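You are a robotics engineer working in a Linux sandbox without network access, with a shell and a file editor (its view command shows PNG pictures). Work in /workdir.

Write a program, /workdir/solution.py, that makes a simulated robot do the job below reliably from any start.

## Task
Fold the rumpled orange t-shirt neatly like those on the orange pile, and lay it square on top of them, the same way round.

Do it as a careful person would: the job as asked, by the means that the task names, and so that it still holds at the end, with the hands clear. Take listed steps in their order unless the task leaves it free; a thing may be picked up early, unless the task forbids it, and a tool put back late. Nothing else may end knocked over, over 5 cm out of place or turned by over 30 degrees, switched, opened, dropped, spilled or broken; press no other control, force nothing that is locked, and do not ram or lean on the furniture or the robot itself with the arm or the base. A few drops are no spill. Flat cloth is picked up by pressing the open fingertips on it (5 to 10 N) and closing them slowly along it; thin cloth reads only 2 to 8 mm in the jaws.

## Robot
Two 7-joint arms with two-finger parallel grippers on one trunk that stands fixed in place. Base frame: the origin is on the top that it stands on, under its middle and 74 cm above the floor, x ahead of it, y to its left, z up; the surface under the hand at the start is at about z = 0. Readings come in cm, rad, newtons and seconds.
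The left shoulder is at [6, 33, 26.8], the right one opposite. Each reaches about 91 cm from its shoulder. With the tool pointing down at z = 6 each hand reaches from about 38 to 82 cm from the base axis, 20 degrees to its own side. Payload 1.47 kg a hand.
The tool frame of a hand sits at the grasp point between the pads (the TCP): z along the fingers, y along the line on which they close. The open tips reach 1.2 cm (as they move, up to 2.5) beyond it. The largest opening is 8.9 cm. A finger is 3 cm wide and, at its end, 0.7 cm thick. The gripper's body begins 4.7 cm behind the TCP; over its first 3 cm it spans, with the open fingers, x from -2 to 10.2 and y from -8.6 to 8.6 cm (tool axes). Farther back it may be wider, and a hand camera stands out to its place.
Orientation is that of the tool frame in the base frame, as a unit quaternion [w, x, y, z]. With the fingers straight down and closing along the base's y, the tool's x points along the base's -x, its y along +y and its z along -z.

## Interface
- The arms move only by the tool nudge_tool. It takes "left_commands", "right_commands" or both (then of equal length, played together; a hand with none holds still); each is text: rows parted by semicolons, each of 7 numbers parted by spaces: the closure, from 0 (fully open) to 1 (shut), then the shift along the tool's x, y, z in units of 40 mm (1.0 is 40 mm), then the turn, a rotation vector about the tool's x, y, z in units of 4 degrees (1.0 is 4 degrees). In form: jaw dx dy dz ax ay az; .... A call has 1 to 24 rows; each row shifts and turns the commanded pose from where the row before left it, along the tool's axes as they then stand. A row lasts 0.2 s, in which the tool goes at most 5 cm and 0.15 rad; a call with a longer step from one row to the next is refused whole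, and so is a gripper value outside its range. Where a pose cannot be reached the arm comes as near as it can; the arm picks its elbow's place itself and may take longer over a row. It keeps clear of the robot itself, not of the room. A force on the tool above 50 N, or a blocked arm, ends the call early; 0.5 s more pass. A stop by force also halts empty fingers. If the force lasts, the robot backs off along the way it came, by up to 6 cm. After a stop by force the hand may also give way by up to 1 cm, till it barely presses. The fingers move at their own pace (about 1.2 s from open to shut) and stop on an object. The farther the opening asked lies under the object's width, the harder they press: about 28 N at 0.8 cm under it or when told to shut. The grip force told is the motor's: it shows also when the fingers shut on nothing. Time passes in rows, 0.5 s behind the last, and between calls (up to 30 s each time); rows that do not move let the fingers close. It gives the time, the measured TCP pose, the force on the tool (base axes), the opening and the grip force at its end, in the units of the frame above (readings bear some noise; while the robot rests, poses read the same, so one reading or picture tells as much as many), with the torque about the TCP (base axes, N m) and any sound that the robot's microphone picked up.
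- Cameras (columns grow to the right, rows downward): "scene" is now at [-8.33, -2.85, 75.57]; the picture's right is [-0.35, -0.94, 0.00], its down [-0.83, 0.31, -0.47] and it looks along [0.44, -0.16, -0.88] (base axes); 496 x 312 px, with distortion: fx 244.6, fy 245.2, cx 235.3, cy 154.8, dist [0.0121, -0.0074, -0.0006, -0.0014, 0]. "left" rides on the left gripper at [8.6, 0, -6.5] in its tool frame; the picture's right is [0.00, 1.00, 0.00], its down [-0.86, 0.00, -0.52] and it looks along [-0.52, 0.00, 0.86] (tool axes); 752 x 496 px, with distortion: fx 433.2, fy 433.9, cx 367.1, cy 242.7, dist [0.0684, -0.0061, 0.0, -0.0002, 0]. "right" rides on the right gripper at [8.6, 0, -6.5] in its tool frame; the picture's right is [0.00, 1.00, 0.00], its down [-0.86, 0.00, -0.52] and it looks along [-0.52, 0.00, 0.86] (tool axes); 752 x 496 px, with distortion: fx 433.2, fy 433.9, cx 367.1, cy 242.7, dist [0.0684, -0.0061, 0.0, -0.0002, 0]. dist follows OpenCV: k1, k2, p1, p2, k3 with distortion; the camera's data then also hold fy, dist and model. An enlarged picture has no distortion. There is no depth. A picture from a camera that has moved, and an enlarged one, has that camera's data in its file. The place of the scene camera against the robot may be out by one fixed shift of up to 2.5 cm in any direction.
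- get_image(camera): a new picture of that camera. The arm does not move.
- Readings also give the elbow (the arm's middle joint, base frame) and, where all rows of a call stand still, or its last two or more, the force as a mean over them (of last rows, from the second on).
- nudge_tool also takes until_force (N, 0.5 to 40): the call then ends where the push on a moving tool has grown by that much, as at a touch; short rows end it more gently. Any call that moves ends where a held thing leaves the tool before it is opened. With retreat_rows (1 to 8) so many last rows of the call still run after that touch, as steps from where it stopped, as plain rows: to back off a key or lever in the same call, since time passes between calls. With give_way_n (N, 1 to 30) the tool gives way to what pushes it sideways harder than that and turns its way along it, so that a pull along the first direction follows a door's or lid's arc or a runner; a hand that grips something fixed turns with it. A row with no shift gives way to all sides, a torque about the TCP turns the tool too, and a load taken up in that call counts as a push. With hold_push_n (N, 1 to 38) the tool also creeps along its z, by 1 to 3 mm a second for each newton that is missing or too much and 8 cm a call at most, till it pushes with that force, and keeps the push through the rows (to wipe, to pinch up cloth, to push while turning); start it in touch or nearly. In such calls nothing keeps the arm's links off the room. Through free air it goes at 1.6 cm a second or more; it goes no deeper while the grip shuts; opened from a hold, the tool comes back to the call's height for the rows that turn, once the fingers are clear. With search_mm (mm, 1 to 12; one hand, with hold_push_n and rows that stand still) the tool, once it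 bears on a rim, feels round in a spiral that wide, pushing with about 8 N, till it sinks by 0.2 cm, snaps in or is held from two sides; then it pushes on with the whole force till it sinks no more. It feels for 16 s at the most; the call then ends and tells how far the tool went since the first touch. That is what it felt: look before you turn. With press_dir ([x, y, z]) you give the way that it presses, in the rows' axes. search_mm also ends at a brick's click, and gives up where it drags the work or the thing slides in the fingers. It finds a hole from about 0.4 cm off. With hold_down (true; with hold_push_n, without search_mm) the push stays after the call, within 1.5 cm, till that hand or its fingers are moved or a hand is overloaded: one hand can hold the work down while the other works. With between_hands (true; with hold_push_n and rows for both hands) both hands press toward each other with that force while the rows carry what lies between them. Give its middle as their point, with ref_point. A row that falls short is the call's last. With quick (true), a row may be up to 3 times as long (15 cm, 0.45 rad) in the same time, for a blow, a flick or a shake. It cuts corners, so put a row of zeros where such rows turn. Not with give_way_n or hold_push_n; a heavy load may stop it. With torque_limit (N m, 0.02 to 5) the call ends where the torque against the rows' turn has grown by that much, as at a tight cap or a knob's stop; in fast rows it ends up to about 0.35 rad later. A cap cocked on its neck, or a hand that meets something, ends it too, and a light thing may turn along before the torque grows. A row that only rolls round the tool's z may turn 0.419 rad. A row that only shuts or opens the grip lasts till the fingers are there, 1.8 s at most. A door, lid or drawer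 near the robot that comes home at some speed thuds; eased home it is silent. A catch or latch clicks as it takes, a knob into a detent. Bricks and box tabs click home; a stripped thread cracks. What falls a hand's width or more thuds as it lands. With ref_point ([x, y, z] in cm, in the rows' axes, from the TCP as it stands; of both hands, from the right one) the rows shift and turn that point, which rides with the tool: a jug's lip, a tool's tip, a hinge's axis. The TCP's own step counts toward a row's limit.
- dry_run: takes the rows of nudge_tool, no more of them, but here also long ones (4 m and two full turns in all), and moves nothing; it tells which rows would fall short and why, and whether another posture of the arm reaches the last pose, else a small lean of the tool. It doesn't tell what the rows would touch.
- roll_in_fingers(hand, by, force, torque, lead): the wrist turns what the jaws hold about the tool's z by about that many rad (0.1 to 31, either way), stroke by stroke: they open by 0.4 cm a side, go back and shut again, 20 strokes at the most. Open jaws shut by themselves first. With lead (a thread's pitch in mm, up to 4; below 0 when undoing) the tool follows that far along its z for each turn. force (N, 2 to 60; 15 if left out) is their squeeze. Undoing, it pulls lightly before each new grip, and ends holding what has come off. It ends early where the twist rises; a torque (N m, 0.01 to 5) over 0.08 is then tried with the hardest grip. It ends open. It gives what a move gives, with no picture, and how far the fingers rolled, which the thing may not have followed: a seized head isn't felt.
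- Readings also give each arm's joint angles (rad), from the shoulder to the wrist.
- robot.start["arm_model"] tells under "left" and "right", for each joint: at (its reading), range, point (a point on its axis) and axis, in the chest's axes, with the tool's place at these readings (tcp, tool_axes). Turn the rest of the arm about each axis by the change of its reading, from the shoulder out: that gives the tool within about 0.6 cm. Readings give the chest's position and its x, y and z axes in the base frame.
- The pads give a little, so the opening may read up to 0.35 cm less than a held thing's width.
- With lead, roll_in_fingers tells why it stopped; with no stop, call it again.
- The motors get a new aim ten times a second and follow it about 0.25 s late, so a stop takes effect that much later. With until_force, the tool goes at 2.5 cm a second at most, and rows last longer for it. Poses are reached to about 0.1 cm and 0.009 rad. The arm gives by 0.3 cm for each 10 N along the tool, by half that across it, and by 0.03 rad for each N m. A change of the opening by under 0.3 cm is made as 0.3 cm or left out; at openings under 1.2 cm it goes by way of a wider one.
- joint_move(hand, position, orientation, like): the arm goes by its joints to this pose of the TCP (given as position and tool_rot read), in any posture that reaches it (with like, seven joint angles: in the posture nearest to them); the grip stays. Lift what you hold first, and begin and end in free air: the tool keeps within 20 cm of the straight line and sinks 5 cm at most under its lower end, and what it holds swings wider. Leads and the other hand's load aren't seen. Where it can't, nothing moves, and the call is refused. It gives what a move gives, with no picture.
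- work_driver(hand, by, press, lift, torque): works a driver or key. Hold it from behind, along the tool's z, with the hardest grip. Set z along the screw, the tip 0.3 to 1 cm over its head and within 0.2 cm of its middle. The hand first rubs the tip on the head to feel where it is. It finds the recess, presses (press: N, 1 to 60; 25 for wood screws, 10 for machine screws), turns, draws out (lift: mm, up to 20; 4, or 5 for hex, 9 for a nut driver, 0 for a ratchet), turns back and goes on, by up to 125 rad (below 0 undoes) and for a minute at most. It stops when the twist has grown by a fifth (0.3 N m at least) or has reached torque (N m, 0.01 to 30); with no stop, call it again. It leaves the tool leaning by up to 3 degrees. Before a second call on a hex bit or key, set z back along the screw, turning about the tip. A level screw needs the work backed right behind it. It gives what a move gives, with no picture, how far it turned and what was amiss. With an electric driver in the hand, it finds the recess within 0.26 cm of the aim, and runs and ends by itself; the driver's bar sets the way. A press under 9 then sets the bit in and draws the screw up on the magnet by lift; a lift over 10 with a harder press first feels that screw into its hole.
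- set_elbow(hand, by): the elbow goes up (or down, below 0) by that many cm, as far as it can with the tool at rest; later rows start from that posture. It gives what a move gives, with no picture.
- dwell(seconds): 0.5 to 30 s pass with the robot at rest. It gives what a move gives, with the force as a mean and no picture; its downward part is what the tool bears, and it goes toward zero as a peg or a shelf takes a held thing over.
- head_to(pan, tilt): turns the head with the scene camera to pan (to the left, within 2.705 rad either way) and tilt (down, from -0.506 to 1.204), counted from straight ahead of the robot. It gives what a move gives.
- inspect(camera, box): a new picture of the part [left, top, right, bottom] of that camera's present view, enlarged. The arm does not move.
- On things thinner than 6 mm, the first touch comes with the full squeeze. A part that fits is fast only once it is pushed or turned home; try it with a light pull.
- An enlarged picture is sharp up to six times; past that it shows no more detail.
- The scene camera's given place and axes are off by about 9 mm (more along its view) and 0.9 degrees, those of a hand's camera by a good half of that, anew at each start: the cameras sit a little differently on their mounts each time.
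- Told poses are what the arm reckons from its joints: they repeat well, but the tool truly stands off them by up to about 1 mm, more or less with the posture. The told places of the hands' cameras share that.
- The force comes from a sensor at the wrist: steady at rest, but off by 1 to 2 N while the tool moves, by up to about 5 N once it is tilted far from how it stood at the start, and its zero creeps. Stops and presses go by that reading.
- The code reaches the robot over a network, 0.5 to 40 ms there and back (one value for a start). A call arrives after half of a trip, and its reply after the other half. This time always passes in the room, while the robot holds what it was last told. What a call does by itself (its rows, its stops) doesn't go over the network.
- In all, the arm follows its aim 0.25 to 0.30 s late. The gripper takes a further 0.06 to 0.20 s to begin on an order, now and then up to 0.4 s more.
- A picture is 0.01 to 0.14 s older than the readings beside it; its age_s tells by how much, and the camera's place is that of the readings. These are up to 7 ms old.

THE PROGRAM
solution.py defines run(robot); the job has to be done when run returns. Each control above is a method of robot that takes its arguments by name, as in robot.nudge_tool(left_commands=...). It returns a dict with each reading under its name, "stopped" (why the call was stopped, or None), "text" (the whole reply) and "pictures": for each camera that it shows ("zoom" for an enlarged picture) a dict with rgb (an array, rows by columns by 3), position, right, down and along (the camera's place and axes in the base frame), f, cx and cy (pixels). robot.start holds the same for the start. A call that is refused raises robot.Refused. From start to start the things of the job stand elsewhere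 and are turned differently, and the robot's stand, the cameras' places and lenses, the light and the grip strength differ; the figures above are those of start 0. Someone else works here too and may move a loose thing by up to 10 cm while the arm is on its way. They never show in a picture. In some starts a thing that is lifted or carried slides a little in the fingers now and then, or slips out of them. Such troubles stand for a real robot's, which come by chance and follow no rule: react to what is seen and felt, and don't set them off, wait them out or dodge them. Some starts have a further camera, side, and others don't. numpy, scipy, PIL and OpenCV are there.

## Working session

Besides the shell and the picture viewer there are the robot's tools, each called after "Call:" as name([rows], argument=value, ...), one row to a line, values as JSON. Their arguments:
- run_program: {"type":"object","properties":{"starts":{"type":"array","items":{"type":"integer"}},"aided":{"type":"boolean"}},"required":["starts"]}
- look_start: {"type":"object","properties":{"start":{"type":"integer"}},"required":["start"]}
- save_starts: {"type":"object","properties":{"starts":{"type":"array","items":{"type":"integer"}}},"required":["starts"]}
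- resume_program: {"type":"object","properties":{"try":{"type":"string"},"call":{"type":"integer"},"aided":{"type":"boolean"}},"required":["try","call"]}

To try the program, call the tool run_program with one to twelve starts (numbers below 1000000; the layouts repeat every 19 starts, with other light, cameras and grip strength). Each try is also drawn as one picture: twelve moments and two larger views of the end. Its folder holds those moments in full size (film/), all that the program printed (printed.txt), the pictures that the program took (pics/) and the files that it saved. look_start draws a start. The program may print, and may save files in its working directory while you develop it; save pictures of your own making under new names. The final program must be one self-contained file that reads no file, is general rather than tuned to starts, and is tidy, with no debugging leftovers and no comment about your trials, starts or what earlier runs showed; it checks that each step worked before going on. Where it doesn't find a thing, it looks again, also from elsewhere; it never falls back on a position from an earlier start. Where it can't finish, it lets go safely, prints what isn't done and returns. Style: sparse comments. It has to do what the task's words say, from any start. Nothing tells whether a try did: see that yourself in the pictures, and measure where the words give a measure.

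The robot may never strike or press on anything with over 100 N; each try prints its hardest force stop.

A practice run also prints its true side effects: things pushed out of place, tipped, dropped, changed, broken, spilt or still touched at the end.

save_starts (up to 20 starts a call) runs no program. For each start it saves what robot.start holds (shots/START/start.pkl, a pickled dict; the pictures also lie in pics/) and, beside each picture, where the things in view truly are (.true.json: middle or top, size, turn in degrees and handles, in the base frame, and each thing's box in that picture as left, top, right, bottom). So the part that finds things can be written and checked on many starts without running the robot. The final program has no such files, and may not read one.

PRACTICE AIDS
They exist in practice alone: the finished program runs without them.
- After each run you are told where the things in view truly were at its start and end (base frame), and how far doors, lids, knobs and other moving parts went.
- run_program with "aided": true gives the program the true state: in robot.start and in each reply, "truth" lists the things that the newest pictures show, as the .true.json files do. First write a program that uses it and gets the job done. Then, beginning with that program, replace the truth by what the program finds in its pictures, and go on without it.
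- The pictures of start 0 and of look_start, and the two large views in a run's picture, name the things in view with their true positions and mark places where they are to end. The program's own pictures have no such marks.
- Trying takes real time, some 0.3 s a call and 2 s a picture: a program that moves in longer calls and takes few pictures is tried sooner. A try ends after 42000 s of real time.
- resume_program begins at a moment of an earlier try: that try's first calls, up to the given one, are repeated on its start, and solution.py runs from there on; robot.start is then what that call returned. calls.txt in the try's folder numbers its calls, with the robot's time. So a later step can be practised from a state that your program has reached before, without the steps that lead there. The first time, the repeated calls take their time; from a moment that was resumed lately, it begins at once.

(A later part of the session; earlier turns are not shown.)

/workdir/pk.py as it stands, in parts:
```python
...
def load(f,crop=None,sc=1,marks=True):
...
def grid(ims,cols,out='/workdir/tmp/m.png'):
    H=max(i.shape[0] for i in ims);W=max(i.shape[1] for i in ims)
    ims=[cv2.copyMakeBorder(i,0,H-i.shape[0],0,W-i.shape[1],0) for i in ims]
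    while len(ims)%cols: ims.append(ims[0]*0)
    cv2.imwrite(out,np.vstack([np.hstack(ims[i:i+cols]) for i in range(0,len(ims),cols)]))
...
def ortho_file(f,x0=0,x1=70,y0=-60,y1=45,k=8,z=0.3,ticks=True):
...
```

```bash
cd /workdir; cat kin.py mock0.py pk.py mont.py tmp/t.py
```

```text
import numpy as np, pickle
from scipy.spatial.transform import Rotation as Rot
_m = pickle.load(open('/workdir/shots/1/start.pkl','rb'))['arm_model']
def rodr(a, t):
    K = np.array([[0,-a[2],a[1]],[a[2],0,-a[0]],[-a[1],a[0],0]])
    return np.eye(3)+np.sin(t)*K+(1-np.cos(t))*K@K
class Arm:
    def __init__(s, h):
        m=_m[h]; s.h=h
        s.at=np.array(m['at']); s.lo,s.hi=np.array(m['range']).T
        s.P=np.array(m['point'])+[0,0,26.8]; s.A=np.array(m['axis']); s.A/=np.linalg.norm(s.A,axis=1)[:,None]
        s.tcp=np.array(m['tcp'])+[0,0,26.8]; s.R=Rot.from_matrix(np.array(m['tool_axes']).T).as_matrix()
    def fk(s,q):
        R=np.eye(3);t=np.zeros(3);P=[];A=[]
        for i in range(7):
            P.append(R@s.P[i]+t);A.append(R@s.A[i])
            Ri=rodr(s.A[i],q[i]-s.at[i]); t=t+R@(s.P[i]-Ri@s.P[i]); R=R@Ri
        return R@s.tcp+t,R@s.R,np.array(P),np.array(A)
    def ik(s,q,p,R,it=25,null=0.03):
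        q=np.array(q,float)
        for k in range(it):
            x,S,P,A=s.fk(q)
            e=np.r_[(p-x)/30,Rot.from_matrix(R@S.T).as_rotvec()]
            if np.abs(e).max()<3e-4 and k>1: break
            J=np.vstack([np.cross(A,x-P).T/30,A.T])
            w=np.ones(7)
            for _ in range(2):
                Jw=J*w
                Ji=Jw.T@np.linalg.inv(Jw@Jw.T+1e-3*np.eye(6))
                dq=w*(Ji@e)
                if k<2:
                    g=np.zeros(7); g[2]=-q[2]*null
                    g+=0.3*(np.clip(s.lo+0.25-q,0,1)-np.clip(q-s.hi+0.25,0,1))
                    dq+=w*((np.eye(7)-Ji@Jw)@g)
                bad=(q+dq>s.hi-0.03)&(dq>0)|(q+dq<s.lo+0.03)&(dq<0)
                if not bad.any(): break
                w[bad]=0.01
            dq*=min(1,0.4/np.abs(dq).max())
            q=np.clip(q+dq,s.lo+0.03,s.hi-0.03)
        x,S,_,_=s.fk(q)
        return q,np.linalg.norm(p-x),Rot.from_matrix(R@S.T).magnitude()
    def spheres(s,q,width=8.9):
        x,R,P,A=s.fk(q)
        out=[]
        def seg(a,b,r,n):
            for t in np.linspace(0,1,n): out.append([*(a+(b-a)*t),r])
        base=P[0]*[1,1,0]
        seg(base+[0,0,7],P[0],7,4)
        seg(P[0]-A[1]*7,P[0]+A[1]*7,6.5,2)
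        seg(P[0],P[2],6.2,5)
        seg(P[3]-A[3]*5,P[3]+A[3]*5,6,2)
        a5=A[4]*np.sign(A[4]@(P[4]-P[3]))
        seg(P[4]-a5*30,P[4],5.2,6)
        seg(P[4]-A[5]*4,P[4]+A[5]*4,5,2)
        seg(x-R[:,2]*25,x-R[:,2]*9,4.6,5)
        out.append([*(x+R@[7.5,0,-8]),3.3]); out.append([*(x+R@[4.5,0,-11]),3.0])
        for sg in (-1,1):
            out.append([*(x+R@[0,sg*(3+width*0.38),-5]),2.2]); out.append([*(x+R@[0,sg*(width/2+0.5),0]),1.2])
        return np.array(out)
ARM={h:Arm(h) for h in ('left','right')}
def gap(a,b):
    return (np.linalg.norm(a[:,None,:3]-b[None,:,:3],axis=2)-a[:,None,3]-b[None,:,3]).min()
if __name__=='__main__':
    np.set_printoptions(precision=2,suppress=True)
    for h,q in (('left',[0.164,0.508,-0.543,2.464,1.412,2.41,-2.932]),('right',[-1.536,-0.681,0.866,1.127,0.752,2.347,2.92])):
        x,R,P,A=ARM[h].fk(q); print(x)
    for h in ARM:
        x,R,P,A=ARM[h].fk(np.array([0,0,0,np.pi/2,0,np.pi/2,0])); print(x,R,P,A,sep='\n')
import numpy as np, pickle, json, sys, glob
from scipy.spatial.transform import Rotation as Rot
from kin import ARM, gap
class Refused(Exception): pass
class Mock:
    Refused=Refused
    def __init__(s, start):
        s.start=pickle.load(open(f'/workdir/shots/{start}/start.pkl','rb'))
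        s.truth=[t for f in glob.glob(f'/workdir/shots/{start}/pics/*.true.json') for t in json.load(open(f))['things']]
        s.start['truth']=s.truth
        s.q={h:np.array(s.start[h+'_joint angles']) for h in ARM}; s.w={h:8.88 for h in ARM}; s.t=0; s.hook=None
    def read(s):
        o={'stopped':None,'text':'','t':s.t,'pictures':{},'truth':s.truth}
        for h in ARM:
            x,R,P,A=ARM[h].fk(s.q[h]); q=Rot.from_matrix(R).as_quat()
            o.update({h+'_position':list(x),h+'_tool_rot':[q[3],*q[:3]],h+'_wrist_force':[0,0,0],h+'_gripper_width':round(s.w[h],2),h+'_joint angles':list(s.q[h])})
        return o
    def nudge_tool(s,left_commands=None,right_commands=None,quick=False,**kw):
        rows={h:np.array([[float(v) for v in r.split()] for r in c.split(';')]) for h,c in (('left',left_commands),('right',right_commands)) if c}
        n={len(v) for v in rows.values()}; assert len(n)==1; n=n.pop(); assert n<=24
        cmd={h:ARM[h].fk(s.q[h])[:2] for h in rows}
        worst={}; mg=99
        for i in range(n):
            for h,v in rows.items():
                r=v[i]; k=3 if quick else 1
                assert np.linalg.norm(r[1:4])*4<=5*k and np.radians(np.linalg.norm(r[4:])*4)<=0.15*k,(r,quick)
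                p,R=cmd[h]; p=p+R@r[1:4]*4; R=R@Rot.from_rotvec(r[4:]*4,degrees=True).as_matrix(); cmd[h]=(p,R)
                q0=s.q[h]
                s.q[h],e,a=ARM[h].ik(s.q[h],p,R); s.w[h]=8.88*(1-r[0])
                if e>0.5 or a>0.05: worst[h]=(i,round(e,1),round(a,2),np.round(s.q[h],2))
                if np.abs(q0-s.q[h]).max()>0.6: print('   jump',h,i,np.round(q0-s.q[h],2))
            S={h:ARM[h].spheres(s.q[h],s.w[h]) for h in ARM}
            mg=min(mg,gap(S['left'],S['right']))
            for h in ARM:
                z=(S[h][4:-4,2]-S[h][4:-4,3]).min()
                if z<1: print('   table',h,i,z)
        if worst: print('   SHORT',worst)
        if mg<3: print('   ARMS near',mg)
        s.t+=0.2*n+0.5
        if s.hook: s.hook(s)
        return s.read()
    def get_image(s,camera):
        o=s.read(); o['pictures']={camera:s.start['pictures'][camera]}; return o
import sys,cv2,numpy as np,pickle,os
def project(pic,P):
    P=np.atleast_2d(np.array(P,float))-pic['position']
    c=np.stack([P@pic['right'],P@pic['down'],P@pic['along']],1)
    x,y=c[:,0]/c[:,2],c[:,1]/c[:,2]; r2=x*x+y*y
    k=pic.get('dist',np.zeros(5)); f=1+k[0]*r2+k[1]*r2*r2
    return np.stack([pic['f']*(x*f+2*k[2]*x*y+k[3]*(r2+2*x*x))+pic['cx'],pic.get('fy',pic['f'])*(y*f+k[2]*(r2+2*y*y)+2*k[3]*x*y)+pic['cy']],1)
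def load(f,crop=None,sc=1,marks=True):
    d=pickle.load(open(f,'rb')); pic=d['pic']; im=pic['rgb'][:,:,::-1].copy()
    t=next((t for t in d.get('truth') or [] if t['name']=='orange t-shirt'),None)
    uv=project(pic,t['own_corners']+[t['neck']]) if t and marks else []
    if crop: im=im[crop[1]:crop[3],crop[0]:crop[2]]; uv=[p-crop[:2] for p in uv]
    im=cv2.resize(im,None,fx=sc,fy=sc,interpolation=cv2.INTER_AREA if sc<1 else cv2.INTER_CUBIC)
    for p,c in zip(uv,[(255,0,0),(255,0,0),(0,255,0),(0,255,0),(255,255,0)]):
        if np.abs(p).max()<5000: cv2.circle(im,tuple(int(v*sc) for v in p),4,c,1)
    cv2.putText(im,f.split('start')[-1][:-4],(4,16),0,0.55,(0,255,255),2)
    return im
def grid(ims,cols,out='/workdir/tmp/m.png'):
    H=max(i.shape[0] for i in ims);W=max(i.shape[1] for i in ims)
    ims=[cv2.copyMakeBorder(i,0,H-i.shape[0],0,W-i.shape[1],0) for i in ims]
    while len(ims)%cols: ims.append(ims[0]*0)
    cv2.imwrite(out,np.vstack([np.hstack(ims[i:i+cols]) for i in range(0,len(ims),cols)]))
def ortho(pic,x0=0,x1=70,y0=-60,y1=45,k=8,z=0.3):
    X,Y=np.meshgrid(np.arange(x1,x0,-1/k),np.arange(y1,y0,-1/k),indexing='ij')
    uv=project(pic,np.stack([X.ravel(),Y.ravel(),np.full(X.size,z)],1)).reshape(*X.shape,2).astype(np.float32)
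    im=cv2.remap(pic['rgb'][:,:,::-1].copy(),uv[...,0],uv[...,1],cv2.INTER_CUBIC)
    return im
def ortho_file(f,x0=0,x1=70,y0=-60,y1=45,k=8,z=0.3,ticks=True):
    d=pickle.load(open(f,'rb')); im=ortho(d['pic'],x0,x1,y0,y1,k,z)
    px=lambda p:(int((y1-p[1])*k),int((x1-p[0])*k))
    if ticks:
        for x in range(-20,80,10):
            for y in range(-70,60,10): cv2.drawMarker(im,px((x,y)),(255,255,255),cv2.MARKER_CROSS,5,1)
    t=next((t for t in d.get('truth') or [] if t['name']=='orange t-shirt'),None)
    if t:
        for p,c in zip(t['own_corners']+[t['neck']],[(255,0,0),(255,0,0),(0,255,0),(0,255,0),(255,255,0)]): cv2.circle(im,px(p),4,c,1)
    cv2.putText(im,f.split('start')[-1][:-4],(4,16),0,0.55,(0,255,255),2)
    return im
import sys,cv2,numpy as np,glob,os
# usage: mont.py out cols scale files...
out,cols,sc=sys.argv[1],int(sys.argv[2]),float(sys.argv[3])
ims=[]
for f in sys.argv[4:]:
    im=cv2.imread(f)
    if im is None: continue
    im=cv2.resize(im,None,fx=sc,fy=sc,interpolation=cv2.INTER_AREA)
    cv2.putText(im,os.path.basename(f)[:-4],(4,16),0,0.55,(0,255,255),2)
    ims.append(im)
H=max(i.shape[0] for i in ims);W=max(i.shape[1] for i in ims)
ims=[cv2.copyMakeBorder(i,0,H-i.shape[0],0,W-i.shape[1],0) for i in ims]
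while len(ims)%cols: ims.append(ims[0]*0)
cv2.imwrite(out,np.vstack([np.hstack(ims[i:i+cols]) for i in range(0,len(ims),cols)]))
import sys; sys.path.insert(0,'/workdir')
import numpy as np, mock0, solution
from kin import ARM
def hook(m):
    held=[h for h in ARM if m.w[h]<0.1]
    t=next(t for t in m.truth if t['name']=='orange t-shirt')
    for h in held:
        x=ARM[h].fk(m.q[h])[0]
        if x[2]>45:
            if h=='right' and len(held)==1: t['own_corners']=[[x[0],x[1]+3,x[2]-43],[x[0],x[1]-3,x[2]-42],[x[0],x[1],x[2]-25],[x[0],x[1],x[2]-25]]
            elif h=='left': t['own_corners']=[list(x),[x[0],x[1]-3,x[2]-30],[x[0],x[1],x[2]-55],[x[0],x[1],x[2]-45]]
    if not held and m.t>15:
        t['own_corners']=[[36,10,0],[44,8,0],[35,-20,0],[45,-20,0]]; t['centre']=[40,-12,1]
for s in (4,5,6,8,10,15):
    m=mock0.Mock(s); m.hook=hook
    solution.run(m)
```

```bash
cd /workdir; ls runs; ls runs/007* | head -50; for d in runs/007*; do echo $d; ls $d | tr '\n' ' '; echo; done
```

```text
002_start1
003_start0
004_start0
004_start2
005_start1
005_start11
005_start12
005_start14
005_start18
005_start3
005_start6
005_start7
006_start14
007_start10
007_start15
007_start4
007_start5
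007_start6
007_start8
runs/007_start10:
a1_pre.pkl
a1_shut.pkl
a2_pre.pkl
a2_shut.pkl
calls.txt
film
film.png
g1.pkl
h1.pkl
h2.pkl
l2_held_left.pkl
l2_held_right.pkl
l2_l.pkl
l2_r.pkl
pics
printed.txt
solution.py

runs/007_start15:
a1_pre.pkl
a1_shut.pkl
a2_pre.pkl
a2_shut.pkl
calls.txt
film
film.png
g1.pkl
h1.pkl
h1_pre.pkl
h2.pkl
l2_held_left.pkl
l2_held_right.pkl
l2_l.pkl
l2_r.pkl
pics
printed.txt
solution.py

runs/007_start4:
calls.txt
film
film.png
g1.pkl
h1.pkl
h2.pkl
l1_l.pkl
l1_r.pkl
l2_l.pkl
l2_r.pkl
runs/007_start10
a1_pre.pkl a1_shut.pkl a2_pre.pkl a2_shut.pkl calls.txt film film.png g1.pkl h1.pkl h2.pkl l2_held_left.pkl l2_held_right.pkl l2_l.pkl l2_r.pkl pics printed.txt solution.py 
runs/007_start15
a1_pre.pkl a1_shut.pkl a2_pre.pkl a2_shut.pkl calls.txt film film.png g1.pkl h1.pkl h1_pre.pkl h2.pkl l2_held_left.pkl l2_held_right.pkl l2_l.pkl l2_r.pkl pics printed.txt solution.py 
runs/007_start4
calls.txt film film.png g1.pkl h1.pkl h2.pkl l1_l.pkl l1_r.pkl l2_l.pkl l2_r.pkl pics printed.txt solution.py 
runs/007_start5
calls.txt film film.png g1.pkl h1.pkl h1_pre.pkl h2.pkl h2_pre.pkl l1_l.pkl l1_r.pkl l2_l.pkl l2_r.pkl pics printed.txt solution.py 
runs/007_start6
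calls.txt film film.png g1.pkl h1.pkl h2.pkl l1_l.pkl l1_r.pkl l2_l.pkl l2_r.pkl pics printed.txt solution.py 
runs/007_start8
calls.txt film film.png g1.pkl h1.pkl h1_pre.pkl h2.pkl h2_pre.pkl l1_l.pkl l1_r.pkl l2_l.pkl l2_r.pkl pics printed.txt solution.py 
```

```bash
cd /workdir; python -c "
import pk
ims=[pk.ortho_file(f'runs/007_start{s}/{n}.pkl',x0=8,x1=68,y0=-48,y1=22,k=8) for s,n in [(4,'l1_r'),(5,'l1_r'),(6,'l1_r'),(8,'l1_r'),(6,'l2_r'),(10,'l2_r')]]
pk.grid(ims,3)
"; cp tmp/m.png tmp/m2.png; python -c "
import pk
ims=[pk.load(f'runs/007_start{s}/{n}.pkl',sc=0.7) for s,n in [(4,'h1'),(5,'h1'),(6,'h1'),(8,'h1'),(10,'h1'),(15,'h1')]]
pk.grid(ims,3)
"; cat runs/007_start6/printed.txt | cut -c1-260 | head -40
```

```text
variant 2
pinched push  t=9.3  real=268  l: [ 36.   30.1  45.   99.9   9.9 -40.1] F[0.3, -0.1, 0.1] w8.89  r: [ 41.5 -17.2   3.  178.7   0.1   0.3] F[0.9, 0.0, 6.5] w0.47
     hem [[39.7, -5.9, 0.1], [43.2, -11.7, 0.1]] sleeves [[45.4, -15.3, 0.3], [35.1, 1.3, 0.1]] neck [41.1, -17.3, 0.1] open 0.24 top 6.6
h1  t=12.1  real=359  l: [ 36.   24.   51.9 100.1  15.4 -84.8] F[1.1, -0.3, -0.1] w8.89  r: [ 43.7 -15.9  65.7 178.8  41.   18.1] F[0.2, 0.1, -0.7] w0.39
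     hem [[45.4, -15.9, 25.2], [48.6, -16.8, 27.6]] sleeves [[53.4, -16.3, 48.3], [38.6, -13.4, 41.1]] neck [45.3, -15.1, 63.3] open 0.1 top 67.2
length 40.459999999999994
l1  t=21.2  real=542  l: [ 45.   14.   46.  150.   17.9 -14.1] F[0.2, 0.1, -0.4] w8.89  r: [ 48.2 -19.9  47.9 180.   23.9  -0.1] F[0.0, 0.2, 0.0] w8.89
     hem [[38.4, 7.1, 2.5], [44.9, 5.0, 0.5]] sleeves [[49.5, -19.2, 0.1], [30.5, -11.5, 0.1]] neck [39.3, -31.4, 0.3] open 0.47 top 4.4
pinched push  t=28.4  real=707  l: [ 38.6   6.4   3.3 185.    0.7  -0.5] F[-1.0, -1.0, 8.0] w0.31  r: [ 48.2 -19.9  47.9 180.   23.9  -0.1] F[-0.1, 0.2, 0.0] w8.89
     hem [[37.7, 6.3, 2.3], [46.4, 6.4, 0.3]] sleeves [[49.6, -19.1, 0.1], [30.3, -11.2, 0.1]] neck [39.3, -31.1, 0.2] open 0.49 top 4.2
  stopped: stopped in row 8 (right hand): the arm was blocked (forearm on something outside); the commanded pose is now the measured one
h2  t=30.4  real=774  l: [ 40.9   4.3  40.8 185.4  16.  -12.3] F[-0.6, -0.6, 3.0] w0.29  r: [ 44.1 -28.3  49.7 212.6  20.6  33.9] F[0.0, 0.3, 0.6] w8.89
     hem [[40.2, 4.0, 39.4], [39.4, 5.6, 34.0]] sleeves [[39.9, 11.4, 2.8], [36.4, 12.5, 4.5]] neck [47.9, 5.1, 0.3] open 0.16 top 39.4
length 37.970000000000006
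  short: left [ 49.  -24.   37.  185.4  40.  -50.    0. ] [ 49.  -23.8  35.5 186.   39.3 -49.    0. ] []
l2  t=39.5  real=995  l: [ 45.1  13.8  46.  149.9  17.9 -13.9] F[-0.1, 0.1, -0.2] w8.89  r: [ 48.2 -20.   47.9 179.8  23.9  -0. ] F[1.0, 0.2, 0.6] w8.89
     hem [[11.8, 8.0, 1.2], [22.9, 10.1, 0.4]] sleeves [[33.5, -6.3, 0.1], [26.4, -11.8, 0.6]] neck [42.4, -10.9, 0.2] open 0.36 top 6.2
```

View /workdir/tmp/m2.png

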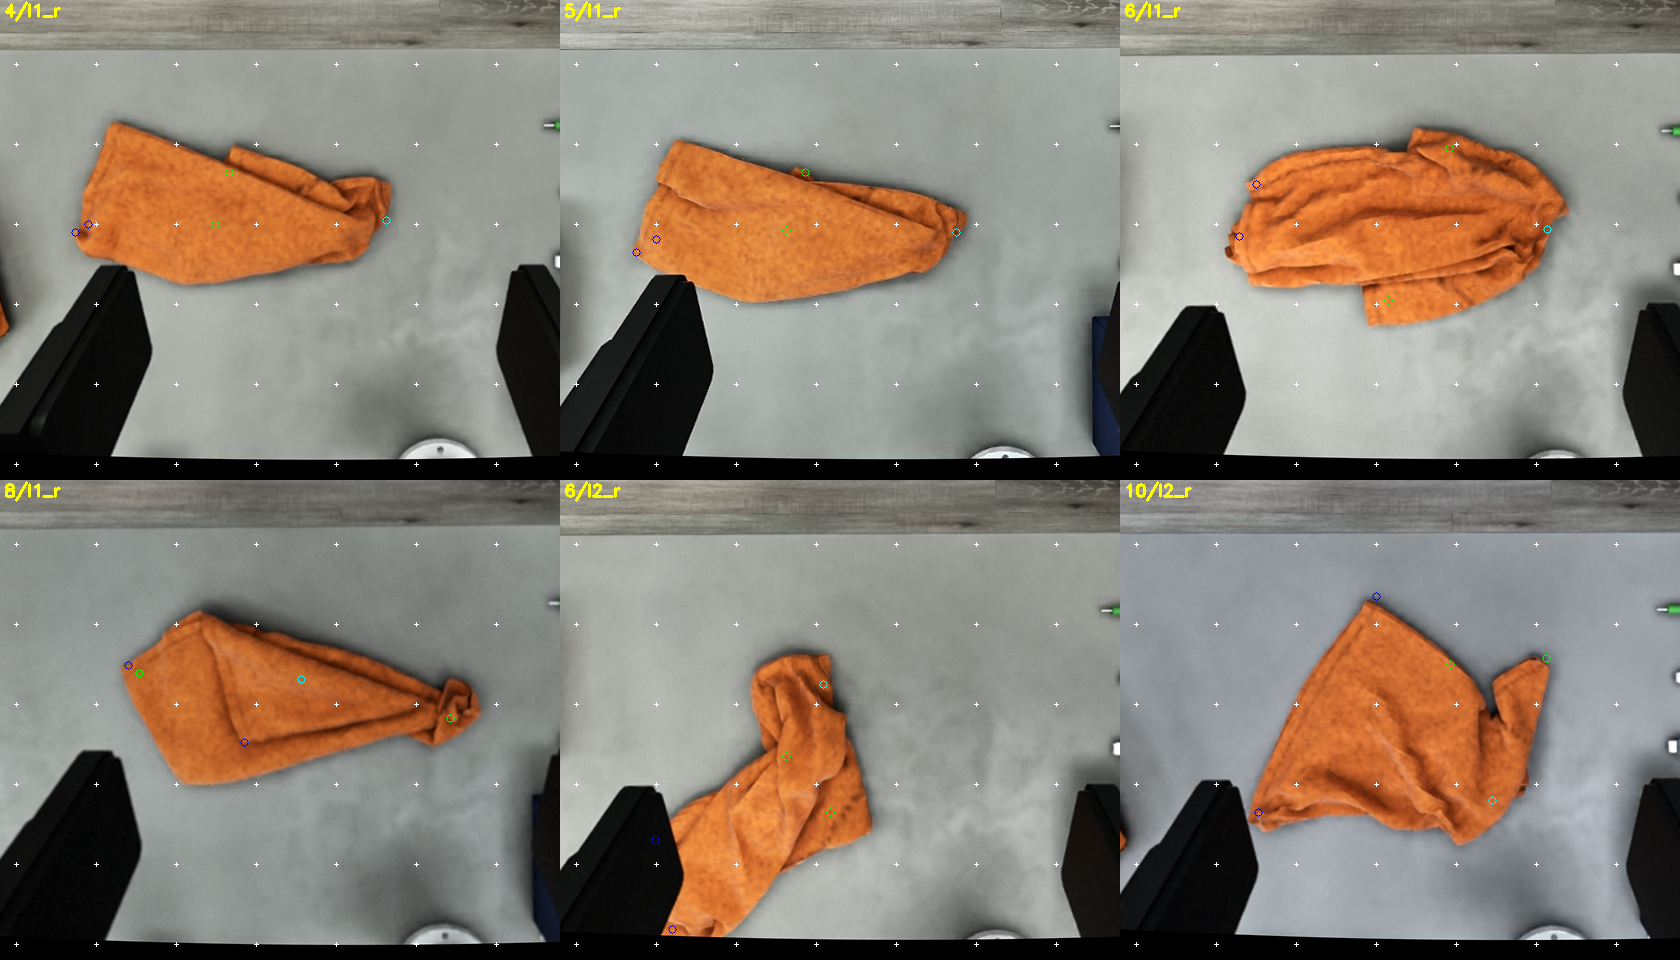

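View /workdir/tmp/m.png

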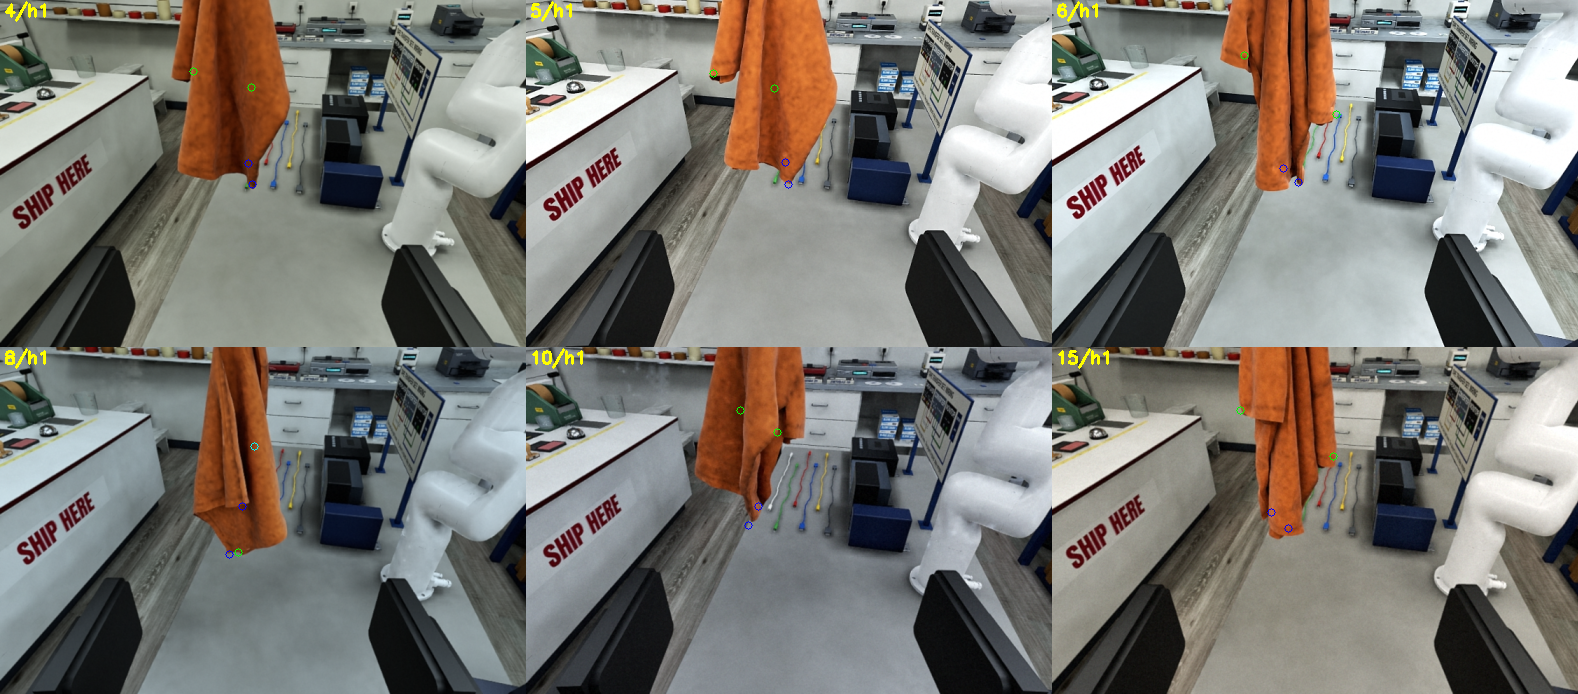

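View /workdir/start0/pics/000_scene.png

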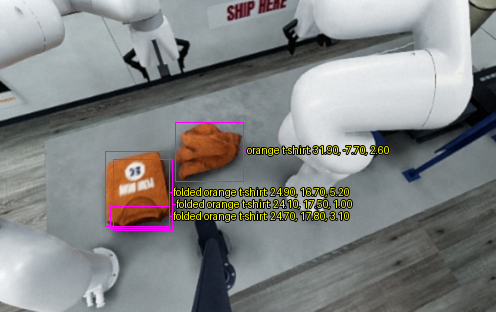

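```bash
cd /workdir; python - <<'E'
import json,glob,pickle
for s in range(19):
    T={}
    for f in glob.glob(f'shots/{s}/pics/*.true.json'):
        for t in json.load(open(f))['things']:
            T[(t['name'],tuple(t.get('centre',t.get('top',[]))))]=t
    if s==0:
        for t in T.values(): print(json.dumps(t)[:700])
    st=pickle.load(open(f'shots/{s}/start.pkl','rb'))
    print(s,list(st['pictures']),[ (t['name'][:8],t.get('centre'),t.get('turn_deg',t.get('yaw_deg'))) for t in T.values()][:5], st['left_position'],st['right_position'])
E
```

```text
{"name": "orange t-shirt", "centre": [31.9, -7.7, 2.6], "corners": [[42.2, -13.3, 0.5], [39.5, -1.1, 3.1], [23.8, 3.1, 0.8], [26.5, -17.8, 0.8]], "top_z": 7.3, "own_corners": [[30.3, -6.7, 0.1], [32.5, -13.0, 0.1], [34.0, -16.9, 0.5], [26.8, 0.8, 0.1]], "lies_open": 0.24, "neck": [29.8, -19.0, 0.1], "box": [172, -15, 406, 64]}
{"name": "green plug", "centre": [47.1, -58.7, 0.5], "size": [1.0, 1.0, 5.1], "yaw": 0.0, "tilt": 90, "foot_top_z": [-0.1, 1.1]}
{"name": "blue plug", "centre": [38.6, -60.9, 0.5], "size": [1.7, 0.9, 4.6], "yaw": 0.0, "tilt": 90, "foot_top_z": [0.0, 0.9]}
{"name": "folded orange t-shirt", "centre": [24.9, 16.7, 5.2], "size": [18.9, 22.9, 2.1], "yaw": 84.0, "tilt": 0, "foot_top_z": [4.2, 6.2]}
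{"name": "folded orange t-shirt", "centre": [24.7, 17.8, 3.1], "size": [18.9, 22.9, 2.1], "yaw": 85.0, "tilt": 0, "foot_top_z": [1.8, 4.3]}
{"name": "folded orange t-shirt", "centre": [24.1, 17.5, 1.0], "size": [18.9, 22.9, 2.1], "yaw": 82.0, "tilt": 0, "foot_top_z": [-0.2, 2.2]}
0 ['scene', 'right', 'left'] [('orange t', [31.9, -7.7, 2.6], None), ('green pl', [47.1, -58.7, 0.5], None), ('blue plu', [38.6, -60.9, 0.5], None), ('folded o', [24.9, 16.7, 5.2], None), ('folded o', [24.7, 17.8, 3.1], None)] [46.19, -2.55, 26.35] [40.11, -43.97, 28.09]
1 ['scene', 'right', 'left', 'side'] [('orange t', [28.0, -10.4, 2.6], None), ('folded o', [29.9, 30.6, 5.2], None), ('green pl', [47.1, -53.7, 0.5], None), ('blue plu', [38.6, -55.9, 0.5], None), ('folded o', [29.4, 31.5, 3.1], None)] [38.63, 5.93, 29.37] [41.73, -33.3, 30.03]
2 ['scene', 'right', 'left'] [('orange t', [35.4, -19.3, 2.6], None), ('folded o', [35.3, 20.6, 5.2], None), ('folded o', [34.7, 21.1, 3.1], None), ('folded o', [34.3, 20.1, 1.0], None), ('grey plu', [35.0, -59.9, 0.6], None)] [46.22, 3.12, 36.48] [36.74, -38.67, 36.27]
3 ['scene', 'right', 'left', 'side'] [('orange t', [30.1, -12.2, 2.6], None), ('green pl', [47.1, -63.7, 0.5], None), ('blue plu', [38.6, -65.9, 0.5], None), ('folded o', [26.8, 16.4, 5.2], None), ('folded o', [26.2, 16.9, 3.1], None)] [45.57, -8.0, 26.14] [43.92, -46.64, 29.39]
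4 ['scene', 'right', 'left', 'side'] [('orange t', [31.0, 2.2, 2.6], None), ('folded o', [33.6, 31.8, 5.2], None), ('folded o', [33.0, 32.0, 3.1], None), ('folded o', [32.6, 31.1, 1.0], None)] [38.09, 9.05, 29.65] [34.82, -17.99, 36.09]
5 ['scene', 'right', 'left', 'side'] [('orange t', [33.4, -6.4, 2.6], None), ('folded o', [29.8, 32.1, 5.2], None), ('folded o', [28.9, 32.6, 1.0], None)] [37.0, 12.71, 35.04] [36.11, -15.16, 32.77]
6 ['scene', 'right', 'left', 'side'] [('orange t', [41.5, -6.3, 2.6], None), ('folded o', [41.6, 32.7, 5.2], None), ('green pl', [52.1, -48.7, 0.5], None), ('blue plu', [43.6, -50.9, 0.5], None), ('grey plu', [35.0, -49.9, 0.6], None)] [37.16, 12.2, 33.04] [42.79, -25.78, 26.2]
7 ['scene', 'right', 'left'] [('orange t', [44.5, -19.7, 2.6], None), ('folded o', [35.1, 19.3, 5.2], None), ('folded o', [35.0, 20.6, 3.1], None), ('folded o', [34.3, 20.0, 1.0], None)] [45.96, -5.29, 26.04] [33.91, -31.54, 35.03]
8 ['scene', 'right', 'left', 'side'] [('orange t', [34.1, -6.3, 2.6], None), ('folded o', [37.0, 38.8, 5.2], None), ('folded o', [36.4, 39.2, 3.1], None), ('folded o', [36.0, 38.2, 1.0], None)] [36.54, 13.87, 30.55] [35.92, -15.58, 34.98]
9 ['scene', 'right', 'left', 'side'] [('orange t', [29.0, -10.4, 2.6], None), ('folded o', [32.5, 28.2, 5.2], None), ('folded o', [31.5, 27.7, 1.0], None)] [38.39, 7.71, 36.03] [37.3, -27.36, 36.48]
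10 ['scene', 'right', 'left', 'side'] [('orange t', [32.9, 2.6, 2.6], None), ('folded o', [29.3, 31.0, 5.2], None), ('folded o', [28.7, 31.7, 3.1], None), ('folded o', [28.4, 30.8, 1.0], None), ('grey plu', [35.0, -49.9, 0.6], None)] [38.05, 9.24, 28.74] [38.97, -24.91, 29.81]
11 ['scene', 'right', 'left', 'side'] [('orange t', [30.6, -7.1, 2.6], None), ('folded o', [47.4, 26.6, 5.2], None), ('folded o', [46.9, 27.2, 3.1], None), ('folded o', [46.5, 26.8, 1.0], None)] [37.55, 11.22, 33.14] [33.82, -19.75, 36.34]
12 ['scene', 'right', 'left', 'side'] [('orange t', [22.1, -15.4, 2.6], None), ('green pl', [42.1, -58.7, 0.5], None), ('folded o', [31.1, 19.7, 5.2], None), ('folded o', [30.4, 20.3, 3.1], None), ('folded o', [30.1, 19.9, 1.0], None)] [46.21, -2.22, 34.15] [44.76, -45.98, 26.04]
13 ['scene', 'right', 'left', 'side'] [('orange t', [30.8, 1.0, 2.6], None), ('folded o', [32.1, 26.1, 5.2], None), ('folded o', [32.1, 27.3, 3.1], None), ('folded o', [31.4, 26.6, 1.0], None), ('green pl', [52.1, -48.7, 0.5], None)] [45.01, 10.74, 28.51] [42.85, -17.38, 30.01]
14 ['scene', 'right', 'left', 'side'] [('orange t', [18.7, -12.9, 2.6], None), ('folded o', [28.4, 18.4, 5.2], None), ('folded o', [27.9, 19.0, 3.1], None), ('green pl', [37.1, -63.7, 0.5], None), ('folded o', [27.5, 18.6, 1.0], None)] [38.92, -4.29, 28.32] [43.96, -45.87, 31.7]
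15 ['scene', 'right', 'left', 'side'] [('orange t', [34.6, 3.3, 2.6], None), ('folded o', [35.8, 34.4, 5.2], None), ('folded o', [35.2, 34.7, 3.1], None), ('folded o', [34.6, 34.2, 1.0], None), ('green pl', [52.1, -48.7, 0.5], None)] [37.85, 9.86, 34.28] [42.6, -17.98, 26.45]
16 ['scene', 'right', 'left', 'side'] [('orange t', [28.2, -11.3, 2.6], None), ('folded o', [27.5, 22.0, 5.2], None), ('green pl', [47.1, -53.7, 0.5], None), ('folded o', [26.9, 22.2, 1.0], None), ('blue plu', [38.6, -55.9, 0.5], None)] [38.48, 7.29, 31.6] [40.52, -30.26, 26.89]
17 ['scene', 'right', 'left', 'side'] [('orange t', [34.3, -9.6, 2.6], None), ('folded o', [35.1, 16.9, 5.2], None), ('folded o', [34.2, 16.6, 1.0], None), ('green pl', [52.1, -58.7, 0.5], None), ('blue plu', [43.6, -60.9, 0.5], None)] [38.82, 5.14, 31.34] [48.23, -37.29, 25.72]
18 ['scene', 'right', 'left', 'side'] [('green pl', [42.1, -58.7, 0.5], None), ('blue plu', [33.6, -60.9, 0.5], None), ('folded o', [31.3, 24.2, 5.2], None), ('folded o', [30.7, 25.0, 3.1], None), ('folded o', [30.6, 24.3, 1.0], None)] [46.23, -2.15, 27.45] [38.45, -51.26, 31.14]
```

```bash
cd /workdir; python -c "
import pk
ims=[pk.ortho_file(f'runs/005_start{s}/{n}.pkl',x0=-5,x1=68,y0=-62,y1=50,k=5) for s,n in [(14,'a'),(14,'b'),(14,'c'),(12,'a'),(12,'b'),(12,'c')]]
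pk.grid(ims,3)
"; cat src/e3.py
```

```text
def run(robot):
    import os
    t0 = time.time()
    b = Bot(robot)
    b.go(left=([38, 20, 50], tool(0, -31)), right=([38, -22, 50], tool(0, -31)))
    b.look("left", "a"); b.look("right", "b")
    b.go(left=([36, 32, 40], tool(20, -25)), right=([36, -8, 40], tool(20, -25)))
    b.look("left", "c"); b.look("right", "d")
    b.go(left=([44, 5, 38], tool(30, -40)), right=([44, -32, 38], tool(30, -40)))
    b.look("left", "e"); b.look("right", "f")
    print("wall", time.strftime("%H:%M:%S", time.gmtime(t0)), time.strftime("%H:%M:%S", time.gmtime()), os.cpu_count())
```

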